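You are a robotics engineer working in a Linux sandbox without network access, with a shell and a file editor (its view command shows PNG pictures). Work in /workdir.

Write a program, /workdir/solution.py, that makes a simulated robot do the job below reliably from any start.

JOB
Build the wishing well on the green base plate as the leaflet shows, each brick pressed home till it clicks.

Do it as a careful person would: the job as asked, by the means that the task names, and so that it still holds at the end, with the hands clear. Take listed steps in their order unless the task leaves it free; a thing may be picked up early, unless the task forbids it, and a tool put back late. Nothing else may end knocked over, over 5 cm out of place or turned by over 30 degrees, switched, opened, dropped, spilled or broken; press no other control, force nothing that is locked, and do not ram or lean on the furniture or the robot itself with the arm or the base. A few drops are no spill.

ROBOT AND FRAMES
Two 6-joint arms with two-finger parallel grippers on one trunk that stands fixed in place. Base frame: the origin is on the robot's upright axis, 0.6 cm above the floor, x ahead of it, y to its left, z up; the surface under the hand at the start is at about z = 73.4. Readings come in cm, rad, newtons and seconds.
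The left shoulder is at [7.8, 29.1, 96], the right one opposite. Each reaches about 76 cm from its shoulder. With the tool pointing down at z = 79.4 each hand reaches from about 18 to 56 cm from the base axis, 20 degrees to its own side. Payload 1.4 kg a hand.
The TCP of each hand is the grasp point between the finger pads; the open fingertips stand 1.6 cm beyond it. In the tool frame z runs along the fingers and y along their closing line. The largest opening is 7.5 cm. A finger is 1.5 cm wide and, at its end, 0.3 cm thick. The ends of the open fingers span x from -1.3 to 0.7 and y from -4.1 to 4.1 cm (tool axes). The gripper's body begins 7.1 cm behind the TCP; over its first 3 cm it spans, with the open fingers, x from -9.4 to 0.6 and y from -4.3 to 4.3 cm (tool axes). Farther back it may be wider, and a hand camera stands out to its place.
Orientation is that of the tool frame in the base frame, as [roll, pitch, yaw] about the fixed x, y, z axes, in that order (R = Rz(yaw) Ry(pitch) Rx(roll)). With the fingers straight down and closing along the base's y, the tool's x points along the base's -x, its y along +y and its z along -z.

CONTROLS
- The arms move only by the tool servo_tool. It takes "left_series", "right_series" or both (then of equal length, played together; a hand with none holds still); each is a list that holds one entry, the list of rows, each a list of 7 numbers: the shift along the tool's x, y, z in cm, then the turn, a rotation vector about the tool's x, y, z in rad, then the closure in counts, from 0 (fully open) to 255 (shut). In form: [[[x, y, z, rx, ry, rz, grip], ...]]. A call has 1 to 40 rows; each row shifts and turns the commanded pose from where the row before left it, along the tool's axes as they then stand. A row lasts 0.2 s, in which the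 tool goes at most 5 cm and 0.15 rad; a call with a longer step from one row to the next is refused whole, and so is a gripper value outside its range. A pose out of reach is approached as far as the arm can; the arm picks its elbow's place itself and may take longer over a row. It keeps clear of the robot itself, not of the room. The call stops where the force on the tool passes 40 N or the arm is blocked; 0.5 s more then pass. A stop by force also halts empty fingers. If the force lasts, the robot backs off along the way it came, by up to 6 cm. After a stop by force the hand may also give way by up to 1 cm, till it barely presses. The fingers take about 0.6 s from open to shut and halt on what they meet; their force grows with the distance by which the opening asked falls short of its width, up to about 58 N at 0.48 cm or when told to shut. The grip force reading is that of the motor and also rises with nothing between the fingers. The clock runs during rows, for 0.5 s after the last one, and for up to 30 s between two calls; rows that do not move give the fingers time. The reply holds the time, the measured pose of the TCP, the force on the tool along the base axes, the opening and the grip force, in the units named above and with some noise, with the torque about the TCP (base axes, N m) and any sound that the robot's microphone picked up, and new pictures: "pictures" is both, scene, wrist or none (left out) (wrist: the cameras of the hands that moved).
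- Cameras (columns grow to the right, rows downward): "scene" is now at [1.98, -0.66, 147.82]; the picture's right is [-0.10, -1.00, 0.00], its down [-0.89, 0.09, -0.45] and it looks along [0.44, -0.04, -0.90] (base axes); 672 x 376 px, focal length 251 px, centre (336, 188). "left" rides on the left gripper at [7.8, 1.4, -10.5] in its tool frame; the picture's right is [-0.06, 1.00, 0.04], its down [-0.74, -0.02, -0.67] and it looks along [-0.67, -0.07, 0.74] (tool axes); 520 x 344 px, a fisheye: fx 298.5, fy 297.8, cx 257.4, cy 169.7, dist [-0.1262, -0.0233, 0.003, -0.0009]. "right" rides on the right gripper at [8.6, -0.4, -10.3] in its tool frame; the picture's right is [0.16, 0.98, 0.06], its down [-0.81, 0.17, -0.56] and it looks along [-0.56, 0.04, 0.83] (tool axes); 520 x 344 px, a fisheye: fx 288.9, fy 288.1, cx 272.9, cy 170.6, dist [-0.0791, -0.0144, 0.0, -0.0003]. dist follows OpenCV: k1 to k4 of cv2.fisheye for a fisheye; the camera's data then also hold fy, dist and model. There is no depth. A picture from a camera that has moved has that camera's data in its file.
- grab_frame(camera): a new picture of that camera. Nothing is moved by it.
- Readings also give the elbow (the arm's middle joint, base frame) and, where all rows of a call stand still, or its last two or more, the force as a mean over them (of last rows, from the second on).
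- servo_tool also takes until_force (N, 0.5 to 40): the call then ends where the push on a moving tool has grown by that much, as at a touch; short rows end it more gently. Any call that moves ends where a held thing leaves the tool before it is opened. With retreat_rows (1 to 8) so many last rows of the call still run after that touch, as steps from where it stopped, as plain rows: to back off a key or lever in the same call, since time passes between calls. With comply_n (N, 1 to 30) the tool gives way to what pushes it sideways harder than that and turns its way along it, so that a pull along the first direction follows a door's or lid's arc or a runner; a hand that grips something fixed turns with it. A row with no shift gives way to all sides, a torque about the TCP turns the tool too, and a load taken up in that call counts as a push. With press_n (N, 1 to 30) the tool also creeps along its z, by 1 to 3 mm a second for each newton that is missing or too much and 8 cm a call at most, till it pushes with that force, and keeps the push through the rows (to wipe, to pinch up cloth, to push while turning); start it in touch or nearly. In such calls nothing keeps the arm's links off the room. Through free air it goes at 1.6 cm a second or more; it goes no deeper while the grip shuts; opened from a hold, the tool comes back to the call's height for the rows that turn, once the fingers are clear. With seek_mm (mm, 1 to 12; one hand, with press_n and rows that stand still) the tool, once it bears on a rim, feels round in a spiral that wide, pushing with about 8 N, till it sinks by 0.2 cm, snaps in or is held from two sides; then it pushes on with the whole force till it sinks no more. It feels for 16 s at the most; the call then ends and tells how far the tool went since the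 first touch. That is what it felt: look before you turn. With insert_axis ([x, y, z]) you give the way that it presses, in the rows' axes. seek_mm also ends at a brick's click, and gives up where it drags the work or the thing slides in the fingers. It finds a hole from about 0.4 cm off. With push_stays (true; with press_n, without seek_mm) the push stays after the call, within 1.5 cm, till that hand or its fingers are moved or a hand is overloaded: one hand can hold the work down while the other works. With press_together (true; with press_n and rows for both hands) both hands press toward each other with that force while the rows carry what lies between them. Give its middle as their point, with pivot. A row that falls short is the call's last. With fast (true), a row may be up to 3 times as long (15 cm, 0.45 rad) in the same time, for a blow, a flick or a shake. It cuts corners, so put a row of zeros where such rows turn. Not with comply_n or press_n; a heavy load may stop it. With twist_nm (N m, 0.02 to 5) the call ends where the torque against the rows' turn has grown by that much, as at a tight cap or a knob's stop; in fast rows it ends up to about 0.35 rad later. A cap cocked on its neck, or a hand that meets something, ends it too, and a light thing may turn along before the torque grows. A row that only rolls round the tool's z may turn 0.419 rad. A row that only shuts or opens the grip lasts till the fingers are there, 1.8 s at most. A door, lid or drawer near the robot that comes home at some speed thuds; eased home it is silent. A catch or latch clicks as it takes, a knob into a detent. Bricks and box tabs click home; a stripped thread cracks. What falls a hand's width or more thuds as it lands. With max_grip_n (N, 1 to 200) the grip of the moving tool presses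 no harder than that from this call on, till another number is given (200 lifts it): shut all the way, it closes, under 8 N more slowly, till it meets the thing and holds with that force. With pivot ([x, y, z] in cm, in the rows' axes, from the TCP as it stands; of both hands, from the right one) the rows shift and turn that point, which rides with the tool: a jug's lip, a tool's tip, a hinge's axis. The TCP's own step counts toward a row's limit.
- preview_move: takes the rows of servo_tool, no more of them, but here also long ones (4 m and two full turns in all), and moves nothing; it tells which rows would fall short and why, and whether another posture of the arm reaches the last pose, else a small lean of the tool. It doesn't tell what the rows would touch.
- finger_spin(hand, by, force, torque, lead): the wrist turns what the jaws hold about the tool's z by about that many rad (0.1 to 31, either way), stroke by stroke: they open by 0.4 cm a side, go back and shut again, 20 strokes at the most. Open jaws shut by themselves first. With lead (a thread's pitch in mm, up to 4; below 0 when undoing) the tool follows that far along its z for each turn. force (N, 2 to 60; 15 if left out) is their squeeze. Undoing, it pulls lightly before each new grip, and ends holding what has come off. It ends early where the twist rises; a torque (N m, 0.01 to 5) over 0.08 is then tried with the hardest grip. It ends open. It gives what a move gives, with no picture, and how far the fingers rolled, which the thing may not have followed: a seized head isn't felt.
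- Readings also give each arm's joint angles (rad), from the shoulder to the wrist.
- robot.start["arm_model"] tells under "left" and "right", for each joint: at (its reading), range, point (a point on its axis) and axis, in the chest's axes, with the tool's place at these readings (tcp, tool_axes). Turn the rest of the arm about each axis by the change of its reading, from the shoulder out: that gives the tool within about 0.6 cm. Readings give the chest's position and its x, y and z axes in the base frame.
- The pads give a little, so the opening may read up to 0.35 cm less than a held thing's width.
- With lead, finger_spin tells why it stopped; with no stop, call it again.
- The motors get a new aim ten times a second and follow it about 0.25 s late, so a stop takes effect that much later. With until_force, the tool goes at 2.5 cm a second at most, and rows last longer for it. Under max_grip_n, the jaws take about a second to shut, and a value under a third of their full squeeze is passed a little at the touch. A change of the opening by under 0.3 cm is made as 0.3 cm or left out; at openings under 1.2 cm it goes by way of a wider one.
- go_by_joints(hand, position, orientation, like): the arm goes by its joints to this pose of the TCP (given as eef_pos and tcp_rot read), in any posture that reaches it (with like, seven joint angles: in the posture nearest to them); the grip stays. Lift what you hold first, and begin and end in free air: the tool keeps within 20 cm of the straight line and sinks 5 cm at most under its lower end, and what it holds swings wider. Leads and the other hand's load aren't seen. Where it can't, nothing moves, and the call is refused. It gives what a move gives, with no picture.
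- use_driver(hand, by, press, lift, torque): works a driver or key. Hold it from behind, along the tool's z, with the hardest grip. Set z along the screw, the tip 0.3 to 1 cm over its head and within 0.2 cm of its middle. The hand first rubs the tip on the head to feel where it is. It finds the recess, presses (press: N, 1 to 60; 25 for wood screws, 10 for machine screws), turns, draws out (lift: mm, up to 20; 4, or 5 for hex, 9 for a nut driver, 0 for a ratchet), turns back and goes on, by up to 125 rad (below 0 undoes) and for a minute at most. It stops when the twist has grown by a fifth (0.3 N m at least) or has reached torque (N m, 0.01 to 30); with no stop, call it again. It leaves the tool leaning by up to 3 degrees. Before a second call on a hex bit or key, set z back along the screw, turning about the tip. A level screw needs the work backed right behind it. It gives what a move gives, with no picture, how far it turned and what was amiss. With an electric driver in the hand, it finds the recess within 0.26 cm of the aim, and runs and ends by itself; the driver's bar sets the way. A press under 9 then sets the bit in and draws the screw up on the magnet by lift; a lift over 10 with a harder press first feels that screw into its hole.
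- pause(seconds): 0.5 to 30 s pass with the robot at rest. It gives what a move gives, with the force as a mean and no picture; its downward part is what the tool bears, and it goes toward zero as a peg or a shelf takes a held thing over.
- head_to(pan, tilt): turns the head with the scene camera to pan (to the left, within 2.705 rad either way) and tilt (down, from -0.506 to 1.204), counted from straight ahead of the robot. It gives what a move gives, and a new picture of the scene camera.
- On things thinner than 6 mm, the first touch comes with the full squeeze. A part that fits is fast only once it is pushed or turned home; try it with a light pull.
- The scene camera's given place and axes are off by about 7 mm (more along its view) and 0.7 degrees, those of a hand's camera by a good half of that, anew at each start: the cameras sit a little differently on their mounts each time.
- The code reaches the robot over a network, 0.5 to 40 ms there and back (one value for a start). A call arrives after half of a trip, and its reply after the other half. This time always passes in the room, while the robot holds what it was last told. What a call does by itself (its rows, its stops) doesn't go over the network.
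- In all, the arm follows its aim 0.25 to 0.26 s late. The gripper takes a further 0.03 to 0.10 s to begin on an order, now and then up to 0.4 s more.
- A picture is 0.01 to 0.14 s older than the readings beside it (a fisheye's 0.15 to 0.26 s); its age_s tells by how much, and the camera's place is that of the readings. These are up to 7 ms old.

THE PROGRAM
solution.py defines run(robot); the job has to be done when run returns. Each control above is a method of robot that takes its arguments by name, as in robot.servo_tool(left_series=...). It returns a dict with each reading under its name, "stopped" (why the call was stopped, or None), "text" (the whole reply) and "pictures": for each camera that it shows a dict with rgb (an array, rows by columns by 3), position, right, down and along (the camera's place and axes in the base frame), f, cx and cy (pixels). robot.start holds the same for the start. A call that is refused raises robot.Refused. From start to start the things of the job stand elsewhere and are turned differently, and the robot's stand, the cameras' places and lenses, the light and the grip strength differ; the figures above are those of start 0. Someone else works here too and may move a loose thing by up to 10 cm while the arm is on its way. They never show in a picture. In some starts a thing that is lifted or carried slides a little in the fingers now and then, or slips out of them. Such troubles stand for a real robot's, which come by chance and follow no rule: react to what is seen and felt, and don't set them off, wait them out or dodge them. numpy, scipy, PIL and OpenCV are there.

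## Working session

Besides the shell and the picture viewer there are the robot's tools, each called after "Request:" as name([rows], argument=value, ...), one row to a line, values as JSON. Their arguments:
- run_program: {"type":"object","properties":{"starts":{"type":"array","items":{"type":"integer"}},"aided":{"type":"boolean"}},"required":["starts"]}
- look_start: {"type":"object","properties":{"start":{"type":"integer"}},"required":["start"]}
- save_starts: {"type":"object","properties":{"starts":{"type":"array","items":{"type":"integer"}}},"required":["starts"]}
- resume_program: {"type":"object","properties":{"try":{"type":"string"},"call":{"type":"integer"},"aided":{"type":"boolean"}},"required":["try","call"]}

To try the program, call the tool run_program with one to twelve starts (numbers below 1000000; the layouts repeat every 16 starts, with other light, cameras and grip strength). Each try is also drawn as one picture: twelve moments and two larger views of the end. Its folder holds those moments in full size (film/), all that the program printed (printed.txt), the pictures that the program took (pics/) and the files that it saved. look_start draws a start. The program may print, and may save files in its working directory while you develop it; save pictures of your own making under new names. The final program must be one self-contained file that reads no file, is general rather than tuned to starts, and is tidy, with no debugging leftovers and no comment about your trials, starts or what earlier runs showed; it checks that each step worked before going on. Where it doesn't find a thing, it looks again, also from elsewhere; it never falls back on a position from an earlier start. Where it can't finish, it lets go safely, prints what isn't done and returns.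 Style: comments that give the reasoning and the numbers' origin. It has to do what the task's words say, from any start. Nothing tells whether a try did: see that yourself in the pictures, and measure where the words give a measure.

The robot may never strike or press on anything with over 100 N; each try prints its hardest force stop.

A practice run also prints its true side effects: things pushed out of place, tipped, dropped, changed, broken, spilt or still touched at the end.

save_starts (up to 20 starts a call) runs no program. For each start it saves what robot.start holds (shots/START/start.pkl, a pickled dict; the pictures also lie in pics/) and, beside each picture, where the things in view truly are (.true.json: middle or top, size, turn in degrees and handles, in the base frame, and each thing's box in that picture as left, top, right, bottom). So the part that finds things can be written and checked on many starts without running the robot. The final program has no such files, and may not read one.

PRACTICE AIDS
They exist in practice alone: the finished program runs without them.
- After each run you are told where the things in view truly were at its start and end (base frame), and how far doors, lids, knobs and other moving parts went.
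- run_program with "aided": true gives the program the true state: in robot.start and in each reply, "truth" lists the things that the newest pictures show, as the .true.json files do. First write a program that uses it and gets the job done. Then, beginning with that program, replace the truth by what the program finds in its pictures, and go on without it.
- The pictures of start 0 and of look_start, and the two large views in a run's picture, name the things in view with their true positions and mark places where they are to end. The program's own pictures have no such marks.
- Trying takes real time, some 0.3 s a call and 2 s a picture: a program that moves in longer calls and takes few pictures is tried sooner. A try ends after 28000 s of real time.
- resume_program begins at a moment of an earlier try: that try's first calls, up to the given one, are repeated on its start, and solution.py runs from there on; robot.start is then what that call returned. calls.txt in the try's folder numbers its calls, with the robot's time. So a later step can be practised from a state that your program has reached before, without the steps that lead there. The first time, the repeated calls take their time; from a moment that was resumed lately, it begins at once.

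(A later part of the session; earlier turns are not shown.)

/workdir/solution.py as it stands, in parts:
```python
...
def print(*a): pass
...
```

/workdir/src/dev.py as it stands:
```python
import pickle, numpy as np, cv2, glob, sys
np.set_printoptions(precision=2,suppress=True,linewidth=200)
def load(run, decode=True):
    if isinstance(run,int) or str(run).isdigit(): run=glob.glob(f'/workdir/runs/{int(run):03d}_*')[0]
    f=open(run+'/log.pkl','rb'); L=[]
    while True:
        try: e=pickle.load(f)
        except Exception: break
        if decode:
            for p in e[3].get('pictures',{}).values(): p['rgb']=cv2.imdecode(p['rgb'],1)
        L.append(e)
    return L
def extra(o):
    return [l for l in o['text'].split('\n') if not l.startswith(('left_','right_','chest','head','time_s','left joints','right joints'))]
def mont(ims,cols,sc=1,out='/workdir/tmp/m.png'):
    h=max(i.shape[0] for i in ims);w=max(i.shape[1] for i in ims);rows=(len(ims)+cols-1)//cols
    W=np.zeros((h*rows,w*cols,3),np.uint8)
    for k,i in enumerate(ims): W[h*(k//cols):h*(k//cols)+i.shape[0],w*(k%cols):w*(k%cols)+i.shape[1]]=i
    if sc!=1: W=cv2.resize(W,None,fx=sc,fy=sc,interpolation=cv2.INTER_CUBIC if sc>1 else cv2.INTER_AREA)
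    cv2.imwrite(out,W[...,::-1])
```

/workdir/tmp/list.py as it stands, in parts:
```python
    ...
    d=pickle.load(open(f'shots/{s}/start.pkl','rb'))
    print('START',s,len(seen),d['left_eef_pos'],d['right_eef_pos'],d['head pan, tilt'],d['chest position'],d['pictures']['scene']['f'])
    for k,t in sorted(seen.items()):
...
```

View /workdir/tmp/m.png

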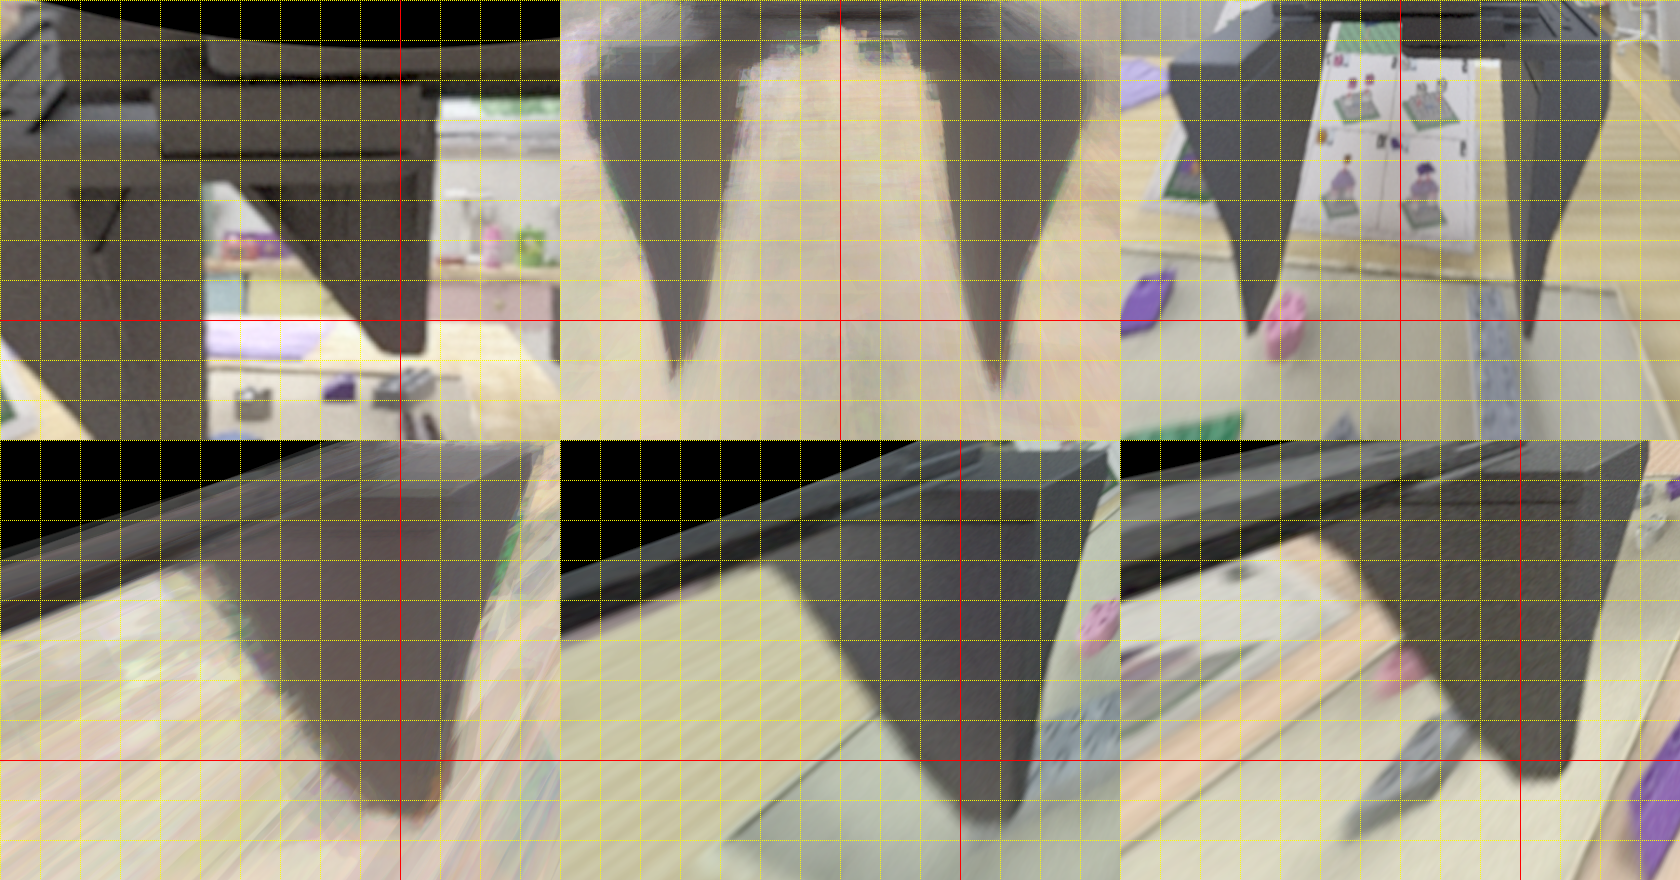

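```bash
cd /workdir; cat > src/p1_geometry.py <<'E'
import cv2
import numpy as np
from scipy import ndimage
from scipy.optimize import least_squares, linear_sum_assignment
from scipy.spatial.transform import Rotation

# --------------------------------------------------------------------------------------
# Poses (4 x 4 matrices; cm and rad)
# --------------------------------------------------------------------------------------

DEG = np.pi / 180
UP = np.array([0.0, 0.0, 1.0])
DOWN = np.diag([-1.0, 1.0, -1.0])  # the tool's axes with the fingers straight down


def rot(vector):
    return cv2.Rodrigues(np.asarray(vector, float))[0]


def rotvec(R):
    return Rotation.from_matrix(R).as_rotvec()


def rot_x(angle):
    return rot([angle, 0, 0])


def rot_y(angle):
    return rot([0, angle, 0])


def rot_z(angle):
    return rot([0, 0, angle])


def pose(R=np.eye(3), p=(0, 0, 0)):
    T = np.eye(4)
    T[:3, :3], T[:3, 3] = R, p
    return T


def shift(x, y, z):
    return pose(p=(x, y, z))


def inv(T):
    return pose(T[:3, :3].T, -T[:3, :3].T @ T[:3, 3])


def apply(T, points):
    return np.asarray(points, float) @ T[:3, :3].T + T[:3, 3]


def nudge(step):
    """The pose made of a shift (first three numbers) and a rotation vector."""
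    return pose(rot(step[3:]), step[:3])


def offset(A, B):
    """The step from A to B in A's axes, so that A @ nudge(step) is B."""
    D = inv(A) @ B
    return np.r_[D[:3, 3], rotvec(D[:3, :3])]


def yaw_of(T):
    return np.arctan2(T[1, 0] - T[0, 1], T[0, 0] + T[1, 1])


def tilt_of(T):
    return np.arccos(np.clip(T[2, 2], -1, 1))


def wrap(angle, period=2 * np.pi):
    return (angle + period / 2) % period - period / 2


def norm(vector):
    return float(np.linalg.norm(vector))


E
cat > src/p2_shapes.py <<'E'
# --------------------------------------------------------------------------------------
# The bricks and the model of the leaflet
# --------------------------------------------------------------------------------------

# The set is of the common double size: studs 1.6 cm apart, a brick three plates high.
PITCH, PLATE_H, BRICK_H = 1.6, 0.64, 1.92
STUD_R, BORE_R, STUD_H = 0.47, 0.28, 0.42
SEAM = 0.015  # each side stands back this far from the grid
SLOPE_LIP = 0.35  # the upright edge at a slope's low end


class Solid:
    """A convex body, given by planes n.x <= d, or an upright cylinder, with studs on top.

    A brick's frame lies in the middle of its underside, with z up and x along its length;
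    a slope falls toward +x."""

    def __init__(self, planes, corners, radius=None, studs=None, height=0.0):
        self.planes = np.array(planes, np.float32)
        self.corners = np.array(corners, float)
        self.radius, self.studs, self.height = radius, studs, height

    def cast(self, eye, rays):
        """For rays (3 x n) from the eye: distance, face number and two shading values."""
        eye = eye.astype(np.float32)
        along = self.planes[:, :3] @ rays + np.float32(1e-9)
        reach = (self.planes[:, 3] - self.planes[:, :3] @ eye)[:, None] / along
        enter = np.where(along < 0, reach, -np.inf)
        face, near = enter.argmax(0), enter.max(0)
        far = np.where(along > 0, reach, np.inf).min(0)
        shade = np.full((2, len(near)), np.nan, np.float32)  # NaN marks a flat face
        if self.radius:
            first, last = cross_circle(eye[:2, None], rays[:2], self.radius)
            side = first > near
            near, far = np.maximum(near, first), np.minimum(far, last)
            face[side] = 2
            shade[:, side] = (eye[:2, None] + near[side] * rays[:2, side]) / self.radius
        near[(near > far) | (near <= 0)] = np.inf
        if self.studs:
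            self.cast_studs(eye, rays, near, face, shade)
        return near, face, shade

    def cast_studs(self, eye, rays, near, face, shade):
        """Adds the hollow studs: faces 8 (wall), 9 (rim), 10 (bore) and 11 (bore's floor)."""
        (x0, nx), (y0, ny) = self.studs
        fall = rays[2] - np.float32(1e-7)
        top, foot = (self.height + STUD_H - eye[2]) / fall, (self.height - eye[2]) / fall
        if nx * ny <= 4 and eye[2] < 0.4 * norm(eye):  # seen from the side: try each stud
            centres = [np.float32([[x0 + i * PITCH], [y0 + j * PITCH]])
                       for i in range(nx) for j in range(ny)]
        else:  # seen from above, a ray can only meet the stud that it passes nearest to
            first = np.float32([[x0], [y0]])
            cell = np.rint((eye[:2, None] + (top + foot) / 2 * rays[:2] - first) / PITCH)
            centres = [first + PITCH * np.clip(cell, 0, np.float32([[nx - 1], [ny - 1]]))]
        for centre in centres:
            start = np.broadcast_to(eye[:2, None] - centre, rays[:2].shape)
            enter, leave = cross_circle(start, rays[:2], STUD_R)
            at = np.maximum(enter, np.minimum(top, foot))
            hit = np.flatnonzero((at < np.minimum(leave, np.maximum(top, foot))) & (at < near))
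            spot = start[:, hit] + at[hit] * rays[:2, hit]
            radius = np.hypot(*spot) + 1e-6
            wall = enter[hit] > top[hit]
            bore = ~wall & (radius < BORE_R)
            back = cross_circle(start[:, hit], rays[:2, hit], BORE_R)[1]
            floor = bore & (back > foot[hit])
            # The rim is rounded off to both sides, so its shading turns with the radius.
            lean = np.where(wall, 1, (2 * radius - STUD_R - BORE_R) / (STUD_R - BORE_R))
            inside = (start[:, hit] + np.minimum(back, foot[hit]) * rays[:2, hit]) / BORE_R
            near[hit] = at[hit]
            face[hit] = 9 - wall + bore + floor.astype(int)
            shade[:, hit] = np.where(bore, inside, spot / radius * lean)


def cross_circle(start, rays, radius):
    """Where rays in the plane enter and leave a circle about the origin."""
    a = rays[0] ** 2 + rays[1] ** 2 + np.float32(1e-9)
    middle = -(start[0] * rays[0] + start[1] * rays[1]) / a
    room = radius ** 2 - (start[0] * rays[1] - start[1] * rays[0]) ** 2 / a
    half = np.where(room > 0, np.sqrt(np.abs(room) / a), np.float32(-1e6))
    return middle - half, middle + half


def box_planes(x0, x1, y0, y1, z0, z1):
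    return [(0, 0, 1, z1), (0, 0, -1, -z0), (1, 0, 0, x1), (-1, 0, 0, -x0),
            (0, 1, 0, y1), (0, -1, 0, -y0)]


def box_corners(x0, x1, y0, y1, z0, z1):
    return [(x, y, z) for x in (x0, x1) for y in (y0, y1) for z in (z0, z1)]


class Kind(Solid):
    """A kind of brick. It looks the same again after a turn by its period."""

    def __init__(self, name, colour, nx, ny, height, form="box"):
        self.name, self.colour, self.form = name, colour, form
        self.half = hx, hy = nx * PITCH / 2 - SEAM, ny * PITCH / 2 - SEAM
        self.period = 2 * np.pi if form == "slope" else np.pi / 2 if nx == ny else np.pi
        self.top = height + (0 if form == "tile" else STUD_H)
        planes = box_planes(-hx, hx, -hy, hy, 0, height)
        studs = [((1 - nx) * PITCH / 2, nx), ((1 - ny) * PITCH / 2, ny)]
        if form == "slope":
            planes.append(((height - SLOPE_LIP) / hx, 0, 1, height))
            studs[0] = (-PITCH / 2, 1)
        super().__init__(planes[:2] if form == "round" else planes,
                         box_corners(-hx, hx, -hy, hy, 0, self.top),
                         hx if form == "round" else None,
                         None if form == "tile" else studs, height)


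BASE = Kind("green base plate", "green", 8, 8, PLATE_H)
TILE = Kind("blue tile", "blue", 2, 2, PLATE_H, "tile")
LONG = Kind("grey 2x6 brick", "grey", 6, 2, BRICK_H)
GREY = Kind("grey 2x2 brick", "grey", 2, 2, BRICK_H)
WHITE = Kind("white round brick", "white", 2, 2, BRICK_H, "round")
PINK = Kind("pink round brick", "pink", 2, 2, BRICK_H, "round")
BEAM = Kind("brown 2x6 plate", "brown", 6, 2, PLATE_H)
PURPLE = Kind("purple 2x2 brick", "purple", 2, 2, BRICK_H)
SLOPE = Kind("purple slope", "purple", 2, 2, BRICK_H, "slope")
YELLOW = Kind("yellow round brick", "yellow", 2, 2, BRICK_H, "round")


def seat(x, y, plates, turn=0.0):
    """A brick's pose on the base plate: studs from its middle and height in plates."""
    return pose(rot_z(turn), (x * PITCH, y * PITCH, plates * PLATE_H))


# Steps 2 to 10 of the leaflet, in its order (step 1 is the base plate itself).
LEAFLET = [
    (2, TILE, seat(0, 0, 1)),
    (3, LONG, seat(0, 2, 1)), (3, LONG, seat(0, -2, 1)),
    (4, GREY, seat(2, 0, 1)), (4, GREY, seat(-2, 0, 1)),
    (5, WHITE, seat(2, 0, 4)), (5, WHITE, seat(-2, 0, 4)),
    (6, PINK, seat(2, 0, 7)), (6, PINK, seat(-2, 0, 7)),
    (7, BEAM, seat(0, 0, 10)),
    (8, SLOPE, seat(2, 0, 11)), (8, PURPLE, seat(0, 0, 11)), (8, SLOPE, seat(-2, 0, 11, np.pi)),
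    (9, SLOPE, seat(1, 0, 14)), (9, SLOPE, seat(-1, 0, 14, np.pi)),
    (10, YELLOW, seat(0, 0, 17)),
]

# A finger in the tool's frame, measured in pictures: its end, its straight edge toward the
# camera, the slanting edge at its back, and its thickness, which grows in two stretches
# (thickness carried on to the end, growth for each cm).
TIP_Z, FINGER_FRONT, FINGER_BACK, FINGER_SLANT = 1.6, 0.6, -0.55, 0.72
FINGER_TAPERS = ((0.15, 0.23), (-0.35, 0.42))


def finger_solid(side, thickness, growth):
    planes = [(0, 0, 1, TIP_Z), (0, 0, -1, 8), (1, 0, 0, FINGER_FRONT), (0, -side, 0, 0),
              (-1, 0, FINGER_SLANT, FINGER_SLANT * TIP_Z - FINGER_BACK),
              (0, side, growth, thickness + growth * TIP_Z)]
    root = side * (thickness + growth * (8 + TIP_Z))
    return Solid(planes, box_corners(FINGER_BACK, FINGER_FRONT, 0, side * 0.3, TIP_Z, TIP_Z)
                 + box_corners(-8, FINGER_FRONT, 0, root, -8, -8))


FINGERS = [(side, finger_solid(side, *taper)) for side in (1, -1) for taper in FINGER_TAPERS]


def finger_parts(opening):
    """The fingers as (solid, pose in the tool's frame, number shared by one finger)."""
    return [(solid, shift(0, side * opening / 2, 0), ("finger", side)) for side, solid in FINGERS]


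E
cat > src/p3_vision.py <<'E'
# --------------------------------------------------------------------------------------
# Seeing: known shapes are drawn into the picture and moved till they explain it
# --------------------------------------------------------------------------------------

FACES = 12  # face numbers of one solid
PATCH, RIM = 18, 3  # the side of a patch and the margin for its blur, in pixels
BLUR = 1.1  # the lens's blur with our own smoothing, in pixels
GRAIN = 1.5  # what is left of the picture's noise, in grey levels
OPPONENT = np.float32([[0.58, 0.58, 0.58], [0.71, -0.71, 0], [0.41, 0.41, -0.82]])
_gap = np.arange(PATCH)[:, None] + RIM - np.arange(PATCH + 2 * RIM)
SMOOTH = np.float32(np.exp(-_gap ** 2 / (2 * BLUR ** 2)))
SMOOTH /= SMOOTH.sum(1, keepdims=True)
SMOOTH_BETWEEN = (SMOOTH[:, 1:] + SMOOTH[:, :-1]) / 2  # for values between two pixels


class Lens:
    """Turns points in a camera's frame into pixels, and pixels into rays."""

    def __init__(self, picture):
        self.focal = np.array([picture["f"], picture.get("fy", picture["f"])])
        self.centre = np.array([picture["cx"], picture["cy"]])
        self.size = picture["rgb"].shape[1::-1]
        self.angles = np.linspace(0, 1.2, 600)
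        if picture.get("model") == "fisheye":
            bend = sum(k * self.angles ** (2 * i + 2) for i, k in enumerate(picture["dist"]))
            radii = self.angles * (1 + bend)
        else:
            radii = np.tan(self.angles)
        self.radii = np.maximum.accumulate(radii) + 1e-6 * self.angles
        self.tables = {}

    def project(self, points):
        points = np.asarray(points, float)
        aside = np.hypot(points[..., 0], points[..., 1]) + 1e-9
        radius = np.interp(np.arctan2(aside, points[..., 2]), self.angles, self.radii)
        return self.centre + self.focal * points[..., :2] * (radius / aside)[..., None]

    def rays(self, pixels):
        flat = (np.asarray(pixels, float) - self.centre) / self.focal
        radius = np.linalg.norm(flat, axis=-1, keepdims=True) + 1e-9
        angle = np.interp(radius, self.radii, self.angles)
        return np.concatenate([flat / radius * np.sin(angle), np.cos(angle)], -1)

    def table(self, step):
        """For a picture shrunk by step: each pixel's ray, and pixels per sideways radian."""
        if step not in self.tables:
            rows, cols = np.mgrid[:self.size[1] // step, :self.size[0] // step]
            pixels = np.stack([cols, rows], -1) * step + (step - 1) / 2
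            # Rays are staggered within their pixels, so that blurred edges fall between them.
            stagger = np.stack([(rows * 2 + cols // 5) % 5, (cols * 2 + rows // 5) % 5], -1)
            rays = self.rays(pixels + (stagger - 2) / 5 * step)
            spread = np.stack([self.rays(pixels + d) - self.rays(pixels - d)
                               for d in np.eye(2) * step / 2] + [self.rays(pixels)], -1)
            gain = np.linalg.inv(spread + 1e-7 * np.eye(3))[..., :2, :]
            self.tables[step] = np.float32(rays), np.float32(np.clip(gain, -3e3, 3e3))
        return self.tables[step]


class Drawing:
    """Solids (solid, pose in the camera's frame, name) cast into a window of the picture."""

    def __init__(self, lens, step, window, parts):
        x0, y0, x1, y1 = window
        self.rays = lens.table(step)[0][y0:y1, x0:x1]
        size = self.rays.shape[:2]
        self.depth = np.full(size, np.inf, np.float32)
        self.label = np.zeros(size, np.int32)
        self.part = np.full(size, -1, np.int32)
        self.shade = np.full(size + (2,), np.nan, np.float32)
        names = [name for _, _, name in parts]
        for index, (solid, T, name) in enumerate(parts):
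            inside = np.zeros(size, np.uint8)
            hull = cv2.convexHull(np.int32(outline(lens, solid, T) / step - (x0, y0)))
            cv2.fillConvexPoly(inside, hull, 1)
            cv2.polylines(inside, [hull], True, 1, 4)
            rows, cols = np.nonzero(inside)
            if len(rows) == 0:
                continue
            rays = np.float32(T[:3, :3].T) @ self.rays[rows, cols].T
            depth, face, shade = solid.cast(inv(T)[:3, 3], rays)
            front = depth < self.depth[rows, cols]
            where = rows[front], cols[front]
            self.depth[where], self.part[where] = depth[front], index
            self.label[where] = 1 + FACES * names.index(name) + face[front]
            self.shade[where] = shade.T[front]


def outline(lens, solid, T):
    """Pixels round a solid: its corners and, as a fisheye bends edges, points between."""
    corners = apply(T, solid.corners)
    return lens.project(((corners[:, None] + corners) / 2).reshape(-1, 3))


def moved(T, parts):
    return [(solid, T @ local, name) for solid, local, name in parts]


def alone(kind):
    return [(kind, np.eye(4), "loose")]


def edge_field(image):
    """Edges as vectors at twice their angle, which is blind to the sign of the contrast."""
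    gx = cv2.Sobel(image, cv2.CV_32F, 1, 0, scale=1 / 8).reshape(*image.shape[:2], -1)
    gy = cv2.Sobel(image, cv2.CV_32F, 0, 1, scale=1 / 8).reshape(gx.shape)
    return np.stack([(gx * gx - gy * gy).sum(-1), 2 * (gx * gy).sum(-1)], -1)


class View:
    """One picture, with the means to find and to fit shapes in it."""

    def __init__(self, picture, lens):
        self.lens, self.rgb = lens, np.asarray(picture["rgb"])
        axes = np.array([picture[k] for k in ("right", "down", "along")], float).T
        self.stated = pose(Rotation.from_matrix(axes).as_matrix(), picture["position"])
        self.images = {}

    def image(self, step):
        if step not in self.images:
            image = np.float32(self.rgb) @ OPPONENT.T
            if step > 1:
                image = cv2.resize(image, None, fx=1 / step, fy=1 / step,
                                   interpolation=cv2.INTER_AREA)
            self.images[step] = cv2.GaussianBlur(image, (0, 0), 0.5 if step == 1 else 0.95)
        return self.images[step]

    def window(self, parts, step, margin):
        pixels = np.concatenate([outline(self.lens, solid, T) for solid, T, _ in parts]) / step
        size = np.array(self.lens.size) // step
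        return (np.clip(pixels.min(0) - margin, 0, size).astype(int),
                np.clip(pixels.max(0) + margin, 0, size).astype(int))

    def compare(self, parts, T, others, step):
        """How well the parts at pose T explain the picture, and the way to a better pose.

        Gloss and shadows leave no colour to rely on, so in each small patch every face gets
        the colour (with a gradient) that fits best. What is left over tells how the edges
        should move. Returns the gain over a blank patch, summed, and the normal equations
        for a step of T in its own axes."""
        low, high = self.window(moved(T, parts), step, 3)
        cells = (np.array(self.lens.size) // step - 2 * RIM) // PATCH
        low = np.clip((low - RIM) // PATCH, 0, cells) * PATCH
        high = np.clip(-(-(high - RIM) // PATCH), 0, cells) * PATCH + 2 * RIM
        if (high - low <= 2 * RIM).any():
            return 0.0, np.zeros((6, 6)), np.zeros(6)
        drawn = Drawing(self.lens, step, (*low, *high), moved(T, parts) + others)
        region = np.s_[low[1]:high[1], low[0]:high[0]]
        ours = (drawn.part >= 0) & (drawn.part < len(parts))
        side = PATCH + 2 * RIM

        def tiles(array):
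            windows = np.lib.stride_tricks.sliding_window_view(array, (side, side), (0, 1))
            return windows[::PATCH, ::PATCH]

        core = np.s_[..., RIM:-RIM, RIM:-RIM]
        used = tiles(ours)[core].sum((2, 3)) > 8
        count = int(used.sum())
        if count == 0:
            return 0.0, np.zeros((6, 6)), np.zeros(6)

        # Each face in a patch gives three terms: a colour and its change in two directions.
        label = tiles(drawn.label)[used]
        patch = np.arange(count)[:, None, None]
        total = int(label.max()) + 1
        area = np.bincount((patch * total + label).ravel(), minlength=count * total)
        area = area.reshape(count, total)
        rank = np.minimum(np.argsort(np.argsort(-area, 1), 1), 9)[patch, label]
        ramp = np.float32(np.mgrid[:side, :side] / side - 0.5)
        shade = tiles(drawn.shade)[used]
        shade = np.where(np.isnan(shade), ramp, shade)
        faces = int(rank.max()) + 1
        sharp = np.zeros((count, 3, faces, side, side), np.float32)
        rows, cols = np.ogrid[:side, :side]
        for term, value in enumerate((1, shade[:, 0], shade[:, 1])):
            sharp[patch, term, rank, rows, cols] = value

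        def blurred(array, down=SMOOTH, across=SMOOTH):
            half = (array.reshape(-1, array.shape[-1]) @ across.T)
            return (down @ half.reshape(-1, array.shape[-2], PATCH)).reshape(count, -1, PATCH ** 2)

        terms = blurred(sharp)
        seen = tiles(self.image(step)[region])[used][core].reshape(count, 3, -1)
        seen = seen - seen.mean(2, keepdims=True)
        ridge = np.diag(np.repeat(np.float32([0.02, 0.3, 0.3]), faces))
        colours = np.linalg.solve(terms @ terms.swapaxes(1, 2) + ridge,
                                  terms @ seen.swapaxes(1, 2)).swapaxes(1, 2)
        rest = seen - colours @ terms
        spread = (rest ** 2).mean(2) + GRAIN ** 2
        blank = ramp[core].reshape(2, -1) - ramp[core].mean()
        blank_rest = seen - seen @ blank.T @ blank / (blank[0] ** 2).sum()
        gain = np.log(((blank_rest ** 2).mean(2) + GRAIN ** 2) / spread).sum()
        gain -= 0.1 * ((area > 3).sum() - count)  # what any further face gains by chance

        # An edge moves with the nearer of its two sides.
        depth = np.where(ours, drawn.depth, np.float32(1))
        point = (drawn.rays * depth[..., None] - np.float32(T[:3, 3])) @ np.float32(T[:3, :3])
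        slide = self.lens.table(step)[1][region] * (ours / depth)[..., None, None]
        slide = (slide.reshape(-1, 3) @ np.float32(T[:3, :3])).reshape(slide.shape)
        flow = np.concatenate([slide, np.cross(point[:, :, None], slide)], -1)
        flow_x, flow_y = flow[:, :, 0].copy(), flow[:, :, 1].copy()
        np.copyto(flow_x[:, :-1], flow[:, 1:, 0],
                  where=(drawn.depth[:, 1:] < drawn.depth[:, :-1])[..., None])
        np.copyto(flow_y[:-1], flow[1:, :, 1],
                  where=(drawn.depth[1:] < drawn.depth[:-1])[..., None])
        painted = (colours @ sharp.reshape(count, 3 * faces, -1)).reshape(count, 3, 1, side, side)
        change = -blurred(np.diff(painted, axis=4) * tiles(flow_x)[used][:, None, :, :, :-1],
                          across=SMOOTH_BETWEEN)
        change -= blurred(np.diff(painted, axis=3) * tiles(flow_y)[used][:, None, :, :-1],
                          down=SMOOTH_BETWEEN)

        # Pixels and patches that stay unexplained (glints, foreign edges) count for less.
        weight = 1 / (1 + (rest ** 2 / spread[..., None]).sum(1, keepdims=True) / 12)
        both = np.concatenate([change, rest], 1)
        weighted = terms * weight
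        both -= np.linalg.solve(weighted @ terms.swapaxes(1, 2) + ridge,
                                weighted @ both.swapaxes(1, 2)).swapaxes(1, 2) @ terms
        change, rest = both[:, :18].reshape(count, 3, 6, -1), both[:, 18:, :, None]
        # Some 25 neighbouring pixels share one error, for the blur.
        weighted = change * (weight[:, None] / (25 * spread[..., None, None]))
        return (float(gain), np.float64((weighted @ change.swapaxes(2, 3)).sum((0, 1))),
                np.float64((weighted @ rest).sum((0, 1))[:, 0]))

    def fit(self, parts, T, prior, others=(), steps=(2, 1), rounds=7):
        """Refines T. prior(T) gives what else is known, as errors in standard deviations.

        Returns the pose and its gain."""
        gain = 0.0
        size = max(np.abs(apply(local, solid.corners)).max() for solid, local, _ in parts)
        for step in steps:
            for _ in range(rounds):
                gain, H, g = self.compare(parts, T, list(others), step)
                error = prior(T)
                J = np.array([(prior(T @ nudge(d * 1e-4)) - error) / 1e-4 for d in np.eye(6)])
                move = np.linalg.solve(H + J @ J.T + 1e-3 * np.eye(6), g - J @ error)
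                T = T @ nudge(move)
                if norm(move[:3]) + size * norm(move[3:]) < 0.012 * step ** 2:
                    break
        self.information = H
        return T, gain

    def search(self, parts, guesses, radius, others=(), likeness=None, step=2):
        """Slides the edges of each guessed pose over the picture, by up to radius pixels.

        likeness is a picture of how well each pixel's colour suits. Returns (match, pose)
        for each guess, the best first; a match of 1 has all edges and colours right."""
        image = self.image(step)
        edges = edge_field(image)
        edges /= np.linalg.norm(edges, axis=-1, keepdims=True) + 2.0 ** 2
        free = np.ones(image.shape[:2], np.float32)
        if others:
            hidden = Drawing(self.lens, step, (0, 0, *image.shape[1::-1]), list(others)).part >= 0
            free[cv2.dilate(np.uint8(hidden), np.ones((3, 3))) > 0] = 0
        if likeness is None:
            likeness = np.zeros_like(free)
        likeness = cv2.resize(likeness, free.shape[::-1], interpolation=cv2.INTER_AREA)
        r = int(radius / step) + 1
        field = np.pad(np.dstack([edges, likeness]) * free[..., None], ((r, r), (r, r), (0, 0)))
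        away = np.hypot(*np.mgrid[-r:r + 1, -r:r + 1]) / r
        found = []
        for T in guesses:
            low, high = self.window(moved(T, parts), step, 5)
            if (high - low < 8).any():
                continue
            label = Drawing(self.lens, step, (*low, *high), moved(T, parts)).label
            face = (label - 1) % FACES
            label = np.where((label > 0) & (face == 9), label - 9, label)  # a rim is like the top
            label = np.where((label > 0) & (face == 11), label - 1, label)
            masks = np.float32(label[..., None] == np.unique(label))
            lines = edge_field(cv2.GaussianBlur(masks, (0, 0), 0.9))
            body = np.float32(label > 0)
            if body.sum() < 10:
                continue
            around = cv2.dilate(body, np.ones((7, 7))) - body
            template = np.dstack([lines / (np.linalg.norm(lines, axis=-1).sum() + 1e-6),
                                  0.5 * (body / body.sum() - around / (around.sum() + 1))])
            match = cv2.matchTemplate(field[low[1]:high[1] + 2 * r, low[0]:high[0] + 2 * r],
                                      template, cv2.TM_CCORR) - 0.04 * away ** 2
            row, col = np.unravel_index(match.argmax(), match.shape)
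            middle = (np.array(ndimage.center_of_mass(body))[::-1] + low) * step
            before, after = self.lens.rays([middle, middle + np.array([col - r, row - r]) * step])
            found.append((float(match[row, col]), pose(rot(np.cross(before, after))) @ T))
        return sorted(found, key=lambda entry: -entry[0])


def near_to(T, spread):
    """A prior: the pose is T, give or take spread (six numbers, in T's axes)."""
    return lambda other: offset(T, other) / spread


E
cat >> src/dev.py <<'E'
import time
def use(*names):
    for n in names: exec(compile(open(glob.glob(f'/workdir/src/{n}_*.py')[0]).read(),glob.glob(f'/workdir/src/{n}_*.py')[0],'exec'),globals())
def tool(o,h): return pose(Rotation.from_euler('xyz',o[h+'_tcp_rot']).as_matrix(),o[h+'_eef_pos'])
def overlay(view,parts,crop=None,Z=3,size=None):
    """zoomed picture with thin model edges; rotated by 180 for hand cameras"""
    import copy
    if crop is None: lo,hi=view.window(parts[:1],1,15)
    else: lo,hi=np.array(crop[:2]),np.array(crop[2:])
    if size is not None:
        c=(lo+hi)//2; size=np.array(size); lo=np.clip(c-size//2,0,np.array(view.lens.size)-size); hi=lo+size
    L=copy.copy(view.lens); L.tables={}; L.focal=L.focal*Z; L.centre=(L.centre-lo+.5)*Z-.5; L.size=tuple((hi-lo)*Z)
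    r,c=np.mgrid[:L.size[1],:L.size[0]]; L.tables[1]=(np.float32(L.rays(np.stack([c,r],-1))),None)
    im=cv2.resize(view.rgb[lo[1]:hi[1],lo[0]:hi[0]],None,fx=Z,fy=Z,interpolation=cv2.INTER_CUBIC)
    if parts:
        lab=Drawing(L,1,(0,0,*L.size),parts).label
        e=np.zeros(lab.shape,bool); e[1:]|=lab[1:]!=lab[:-1]; e[:,1:]|=lab[:,1:]!=lab[:,:-1]
        im[e]=im[e]*.4+np.array([255,40,40])*.6
    return im[::-1,::-1].copy() if view.lens.size[0]<600 else im
def kind_of(name):
    for k,K in (('green',BASE),('tile',TILE),('grey two-by-six',LONG),('grey',GREY),('white',WHITE),('pink',PINK),('brown',BEAM),('sloped',SLOPE),('purple',PURPLE),('yellow',YELLOW)):
        if k in name: return K
def true_pose(t): return pose(rot_z(t['yaw']*DEG),[*t['centre'][:2],t['centre'][2]-kind_of(t['name']).top/2])
E
cat > tmp/a.py <<'E'
exec(open('src/dev.py').read()); use('p1','p2','p3')
L=load(6); ims=[]
o=L[2][3]; lens=Lens(o['pictures']['right']); v=View(o['pictures']['right'],lens)
CT=inv(v.stated)@tool(o,'right'); fp=finger_parts(o['right_opening'])
t=time.time(); T=v.search(fp,[CT],40)[0]; print(T[0]); T,g=v.fit(fp,T[1],near_to(CT,np.r_[.5,.5,.5,.01,.01,.01])); print(time.time()-t,offset(CT,T),g)
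ims.append(overlay(v,moved(T,fp),(150,90,380,260),2))
CT=T
for n in (12,15,19,21):
    o=L[n][3]; v=View(o['pictures']['right'],lens); fp=moved(CT,finger_parts(o['right_opening']))
    C=CT@inv(tool(o,'right'))
    P0=C@true_pose(o['truth'][0]); B0=C@true_pose(o['truth'][1])
    t=time.time()
    m,B=v.search(alone(TILE),[B0],30,fp)[0]; B,g=v.fit(alone(TILE),B,near_to(B0,np.r_[1,1,1,.1,.1,.1]),fp); print('tile',m,g,time.time()-t,offset(B0,B))
    m,P=v.search(alone(BASE),[P0],30,fp+[(TILE,B,'t')])[0]; P,g=v.fit(alone(BASE),P,near_to(P0,np.r_[1,1,1,.1,.1,.1]),fp+[(TILE,B,'t')],steps=(4,2,1)); print('plate',m,g,time.time()-t,offset(P0,P))
    D=inv(P)@B; print('rel',D[:3,3],yaw_of(D)/DEG,tilt_of(D)/DEG,'true',(inv(P0)@B0)[:3,3],yaw_of(inv(P0)@B0)/DEG)
    if n in (12,21): ims.append(overlay(v,[(BASE,P,'p'),(TILE,B,'t')]+fp,(120,10,420,230),3))
mont(ims[1:]+ims[:1],2)
E
python3 tmp/a.py
```

```text
0.43144099838879646
0.47486138343811035 [ 0.62 -0.    0.26 -0.    0.01  0.02] 132.579931640625
tile 0.5642101407051087 82.07555236816407 0.047878265380859375 [ 0.56  0.78  0.8   0.01 -0.06  0.07]
plate 0.13173201262950898 387.598291015625 0.25246548652648926 [ 1.1  -0.38  0.66  0.04 -0.01  0.08]
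rel [-1.32  0.32  5.24] 174.16550468602145 4.348313527910719 true [0.36 0.35 5.11] 175.0
tile 0.49286001205444335 69.39154052734375 0.05408072471618652 [ 0.81  0.96  0.82  0.01 -0.05  0.06]
plate 0.11008969247341156 317.8023620605469 0.40005064010620117 [-0.77  0.4   0.48 -0.19  0.01  0.02]
rel [-0.18 -1.71  1.66] -177.44550446330132 10.649188669030941 true [-0.1  -0.01  1.61] -180.0
tile 0.46122610569000244 65.42465667724609 0.05115032196044922 [ 0.69  0.89  0.34 -0.03  0.    0.07]
plate 0.13203874826431275 351.3511596679688 0.4331376552581787 [-0.74  0.45  0.08 -0.18 -0.    0.03]
rel [ 0.03 -1.68  1.1 ] -176.7280311191116 12.048556382448657 true [ 0.01 -0.1   1.11] -179.0
tile 0.6889312934875488 86.93705596923829 0.03392815589904785 [ 0.69  0.68  0.53 -0.05  0.01  0.09]
plate 0.13414815723896026 435.33660888671875 0.39080119132995605 [-0.82  0.75  0.28 -0.11  0.03  0.04]
rel [ 0.05 -1.87  1.16] -177.63692452876333 9.455661430296463 true [ 0.04 -0.3   1.11] -180.0
```

View /workdir/tmp/m.png

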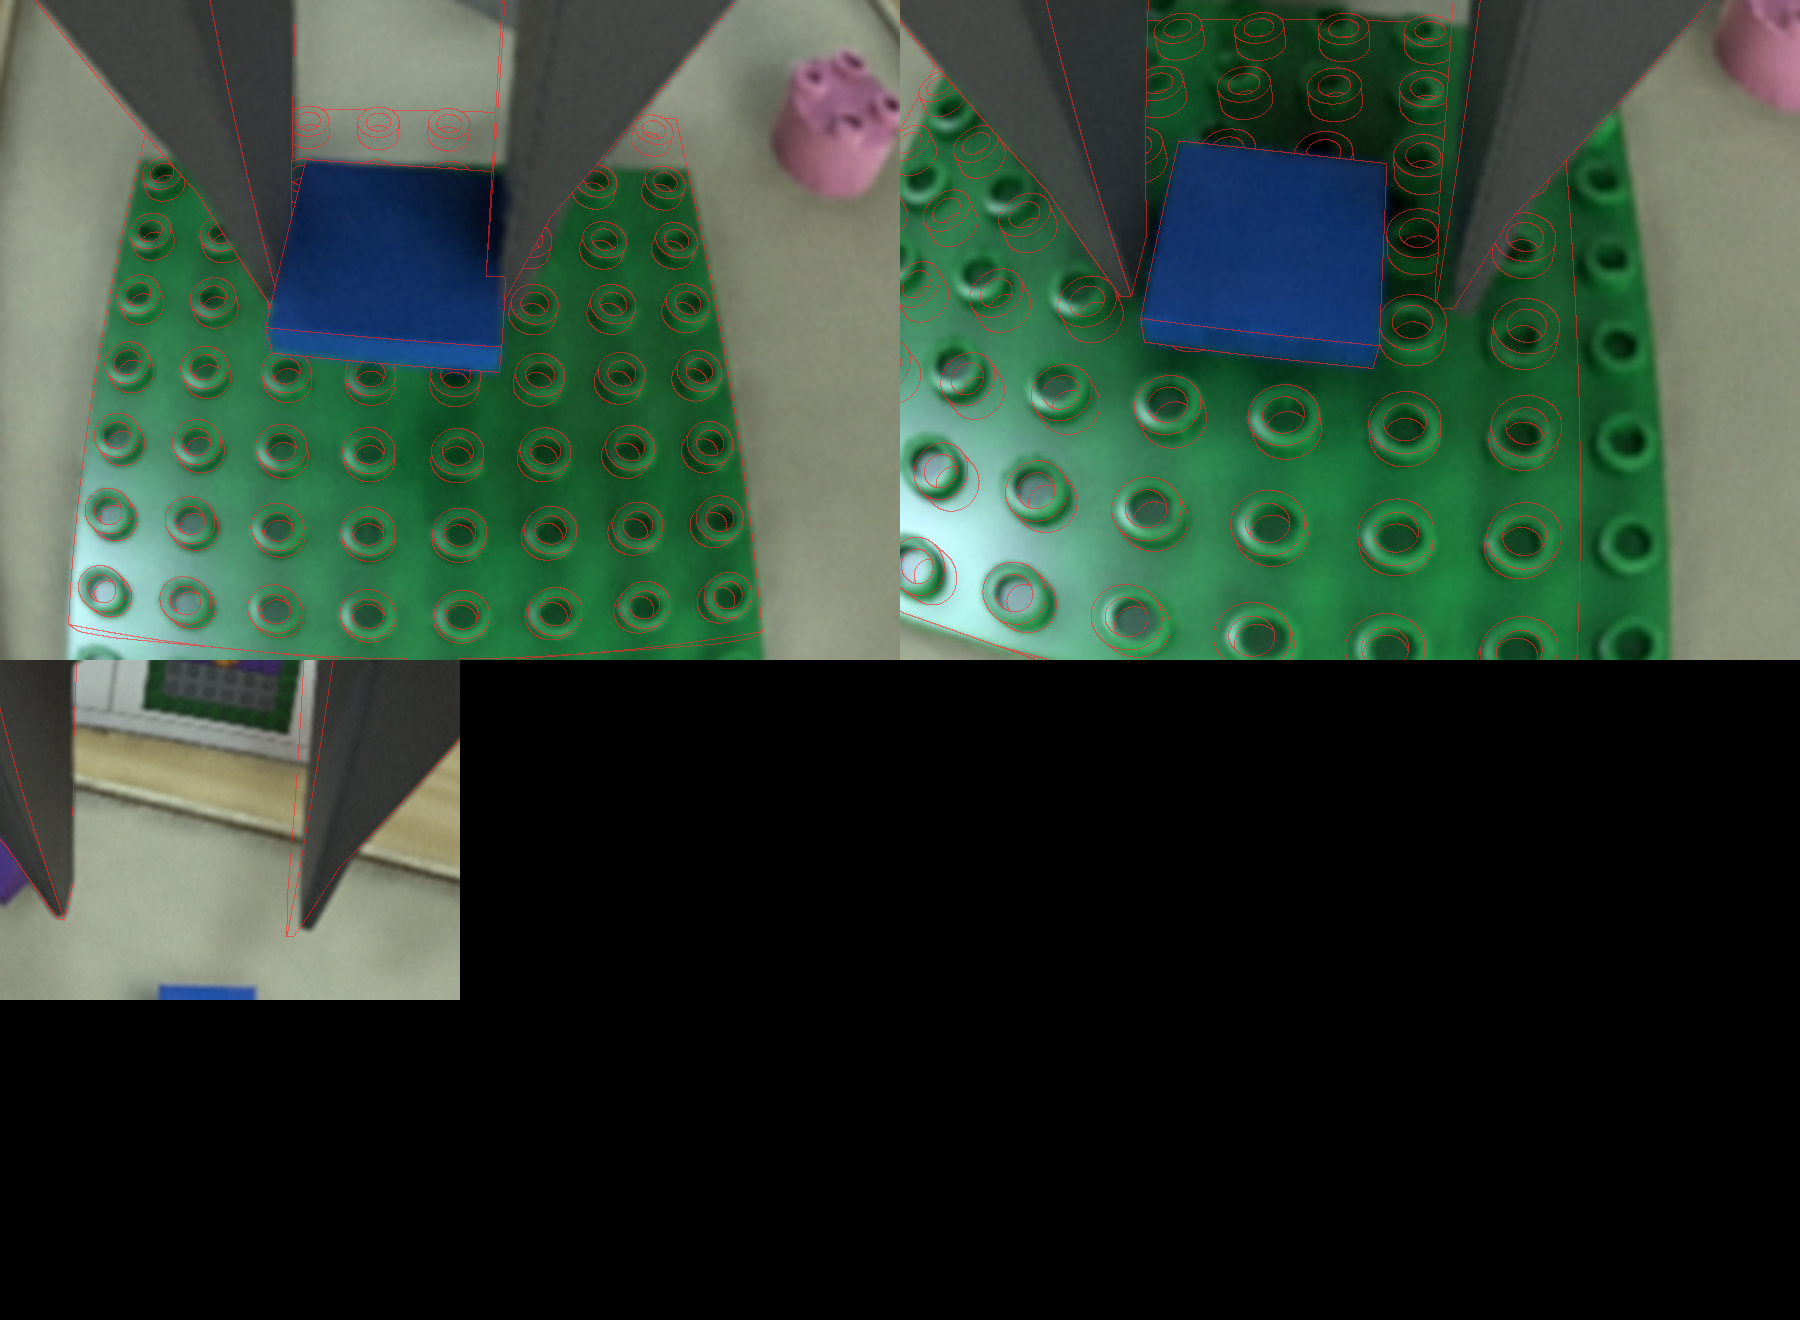

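```bash
cd /workdir; python3 - <<'E'
s=open('src/p3_vision.py').read()
s=s.replace('''    def search(self, parts, guesses''','''    def fit_outline(self, parts, T, mask, prior, others=(), reaches=(12, 4, 1.5)):
        """Pulls the parts' free outline onto the edge of a mask, also from far off.

        Returns the pose and the share of the outline that then lies on that edge."""
        mask = np.uint8(mask)
        distance = (cv2.distanceTransform(1 - mask, cv2.DIST_L2, 5)
                    - cv2.distanceTransform(mask, cv2.DIST_L2, 5))
        distance = cv2.GaussianBlur(np.clip(distance, -200, 200), (0, 0), 1)
        share = 0.0
        for reach in reaches:
            points = self.outline_points(parts, T, others)
            if len(points) < 12:
                return T, 0.0

            def gaps(T):
                pixels = self.lens.project(apply(T, points))
                return ndimage.map_coordinates(distance, pixels.T[::-1], order=1, mode="nearest")

            def errors(move):
                gap = gaps(T @ nudge(move)) / reach
                soft = np.sign(gap) * np.sqrt(np.log1p(gap ** 2) * 60 / len(points))
                return np.r_[soft, prior(T @ nudge(move))]

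            if prior:
                T = T @ nudge(least_squares(lambda x: errors(x - 1), np.ones(6), diff_step=1e-3,
                                            x_scale=[1, 1, 1, 0.1, 0.1, 0.1], method="lm",
                                            max_nfev=100, xtol=1e-3).x - 1)
            share = float(np.mean(np.abs(gaps(T)) < 3))
        return T, share

    def outline_points(self, parts, T, others):
        """Points of the parts that border on the background, in the parts' own frame."""
        low, high = self.window(moved(T, parts), 2, 3)
        if (high - low < 4).any():
            return np.zeros((0, 3))
        drawn = Drawing(self.lens, 2, (*low, *high), moved(T, parts) + list(others))
        edge = ((drawn.part >= 0) & ndimage.binary_dilation(drawn.part < 0)
                & ~ndimage.binary_dilation(drawn.part >= len(parts), iterations=3))
        return apply(inv(T), drawn.rays[edge] * drawn.depth[edge, None])

    def search(self, parts, guesses''')
open('src/p3_vision.py','w').write(s)
E
cat > tmp/fing.py <<'E'
exec(open('src/dev.py').read()); use('p1','p2','p3')
def dark(v):
    g=cv2.GaussianBlur(v.rgb,(0,0),1).max(2)
    t=cv2.threshold(g[60:280,120:400],0,1,cv2.THRESH_OTSU)[0]
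    return g<t
data=[]
for run in ['runs/006_start8']+sorted(glob.glob('runs/007_*')):
    L=load(run)
    for h in('left','right'):
        os_=[o for n,_,k,o in L[2:31] if h in o['pictures'] and o[h+'_opening']>5 and abs(o[h+'_eef_pos'][0])>20]
        if len(os_)<4: continue
        lens=Lens(os_[0]['pictures'][h])
        a=[o for o in os_[4:] if o[h+'_opening']>7][:2]; b=[o for o in os_[4:] if o[h+'_opening']<7][:4-len(a)]
        data.append([(View(o['pictures'][h],lens),o[h+'_opening'],tool(o,h)) for o in a+b])
ims=[];res=[]
for grp in data:
    R=[]
    for v,w,T in grp:
        CT=inv(v.stated)@T; fp=finger_parts(w); pr=lambda X:offset(inv(CT),inv(X))/np.r_[.5,.5,.7,.008,.008,.008]
        T1,sh=v.fit_outline(fp,CT,dark(v),pr); T2,g=v.fit(fp,T1,pr)
        print(w,'%.2f'%sh,offset(CT,T1)[:3],offset(CT,T2)[:3],offset(CT,T2)[3:]/DEG,'%.0f'%g); R.append(T2)
    res.append(R); print()
    ims.append(overlay(v,moved(T2,fp),(140,100,380,260),2))
mont(ims,3)
pickle.dump(res,open('tmp/fing.pkl','wb'))
E
python3 tmp/fing.py
```

```text
Traceback (most recent call last):
  File "/workdir/tmp/fing.py", line 10, in <module>
    os_=[o for n,_,k,o in L[2:31] if h in o['pictures'] and o[h+'_opening']>5 and abs(o[h+'_eef_pos'][0])>20]
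                                                            ~^^^^^^^^^^^^^^
KeyError: 'right_opening'
```

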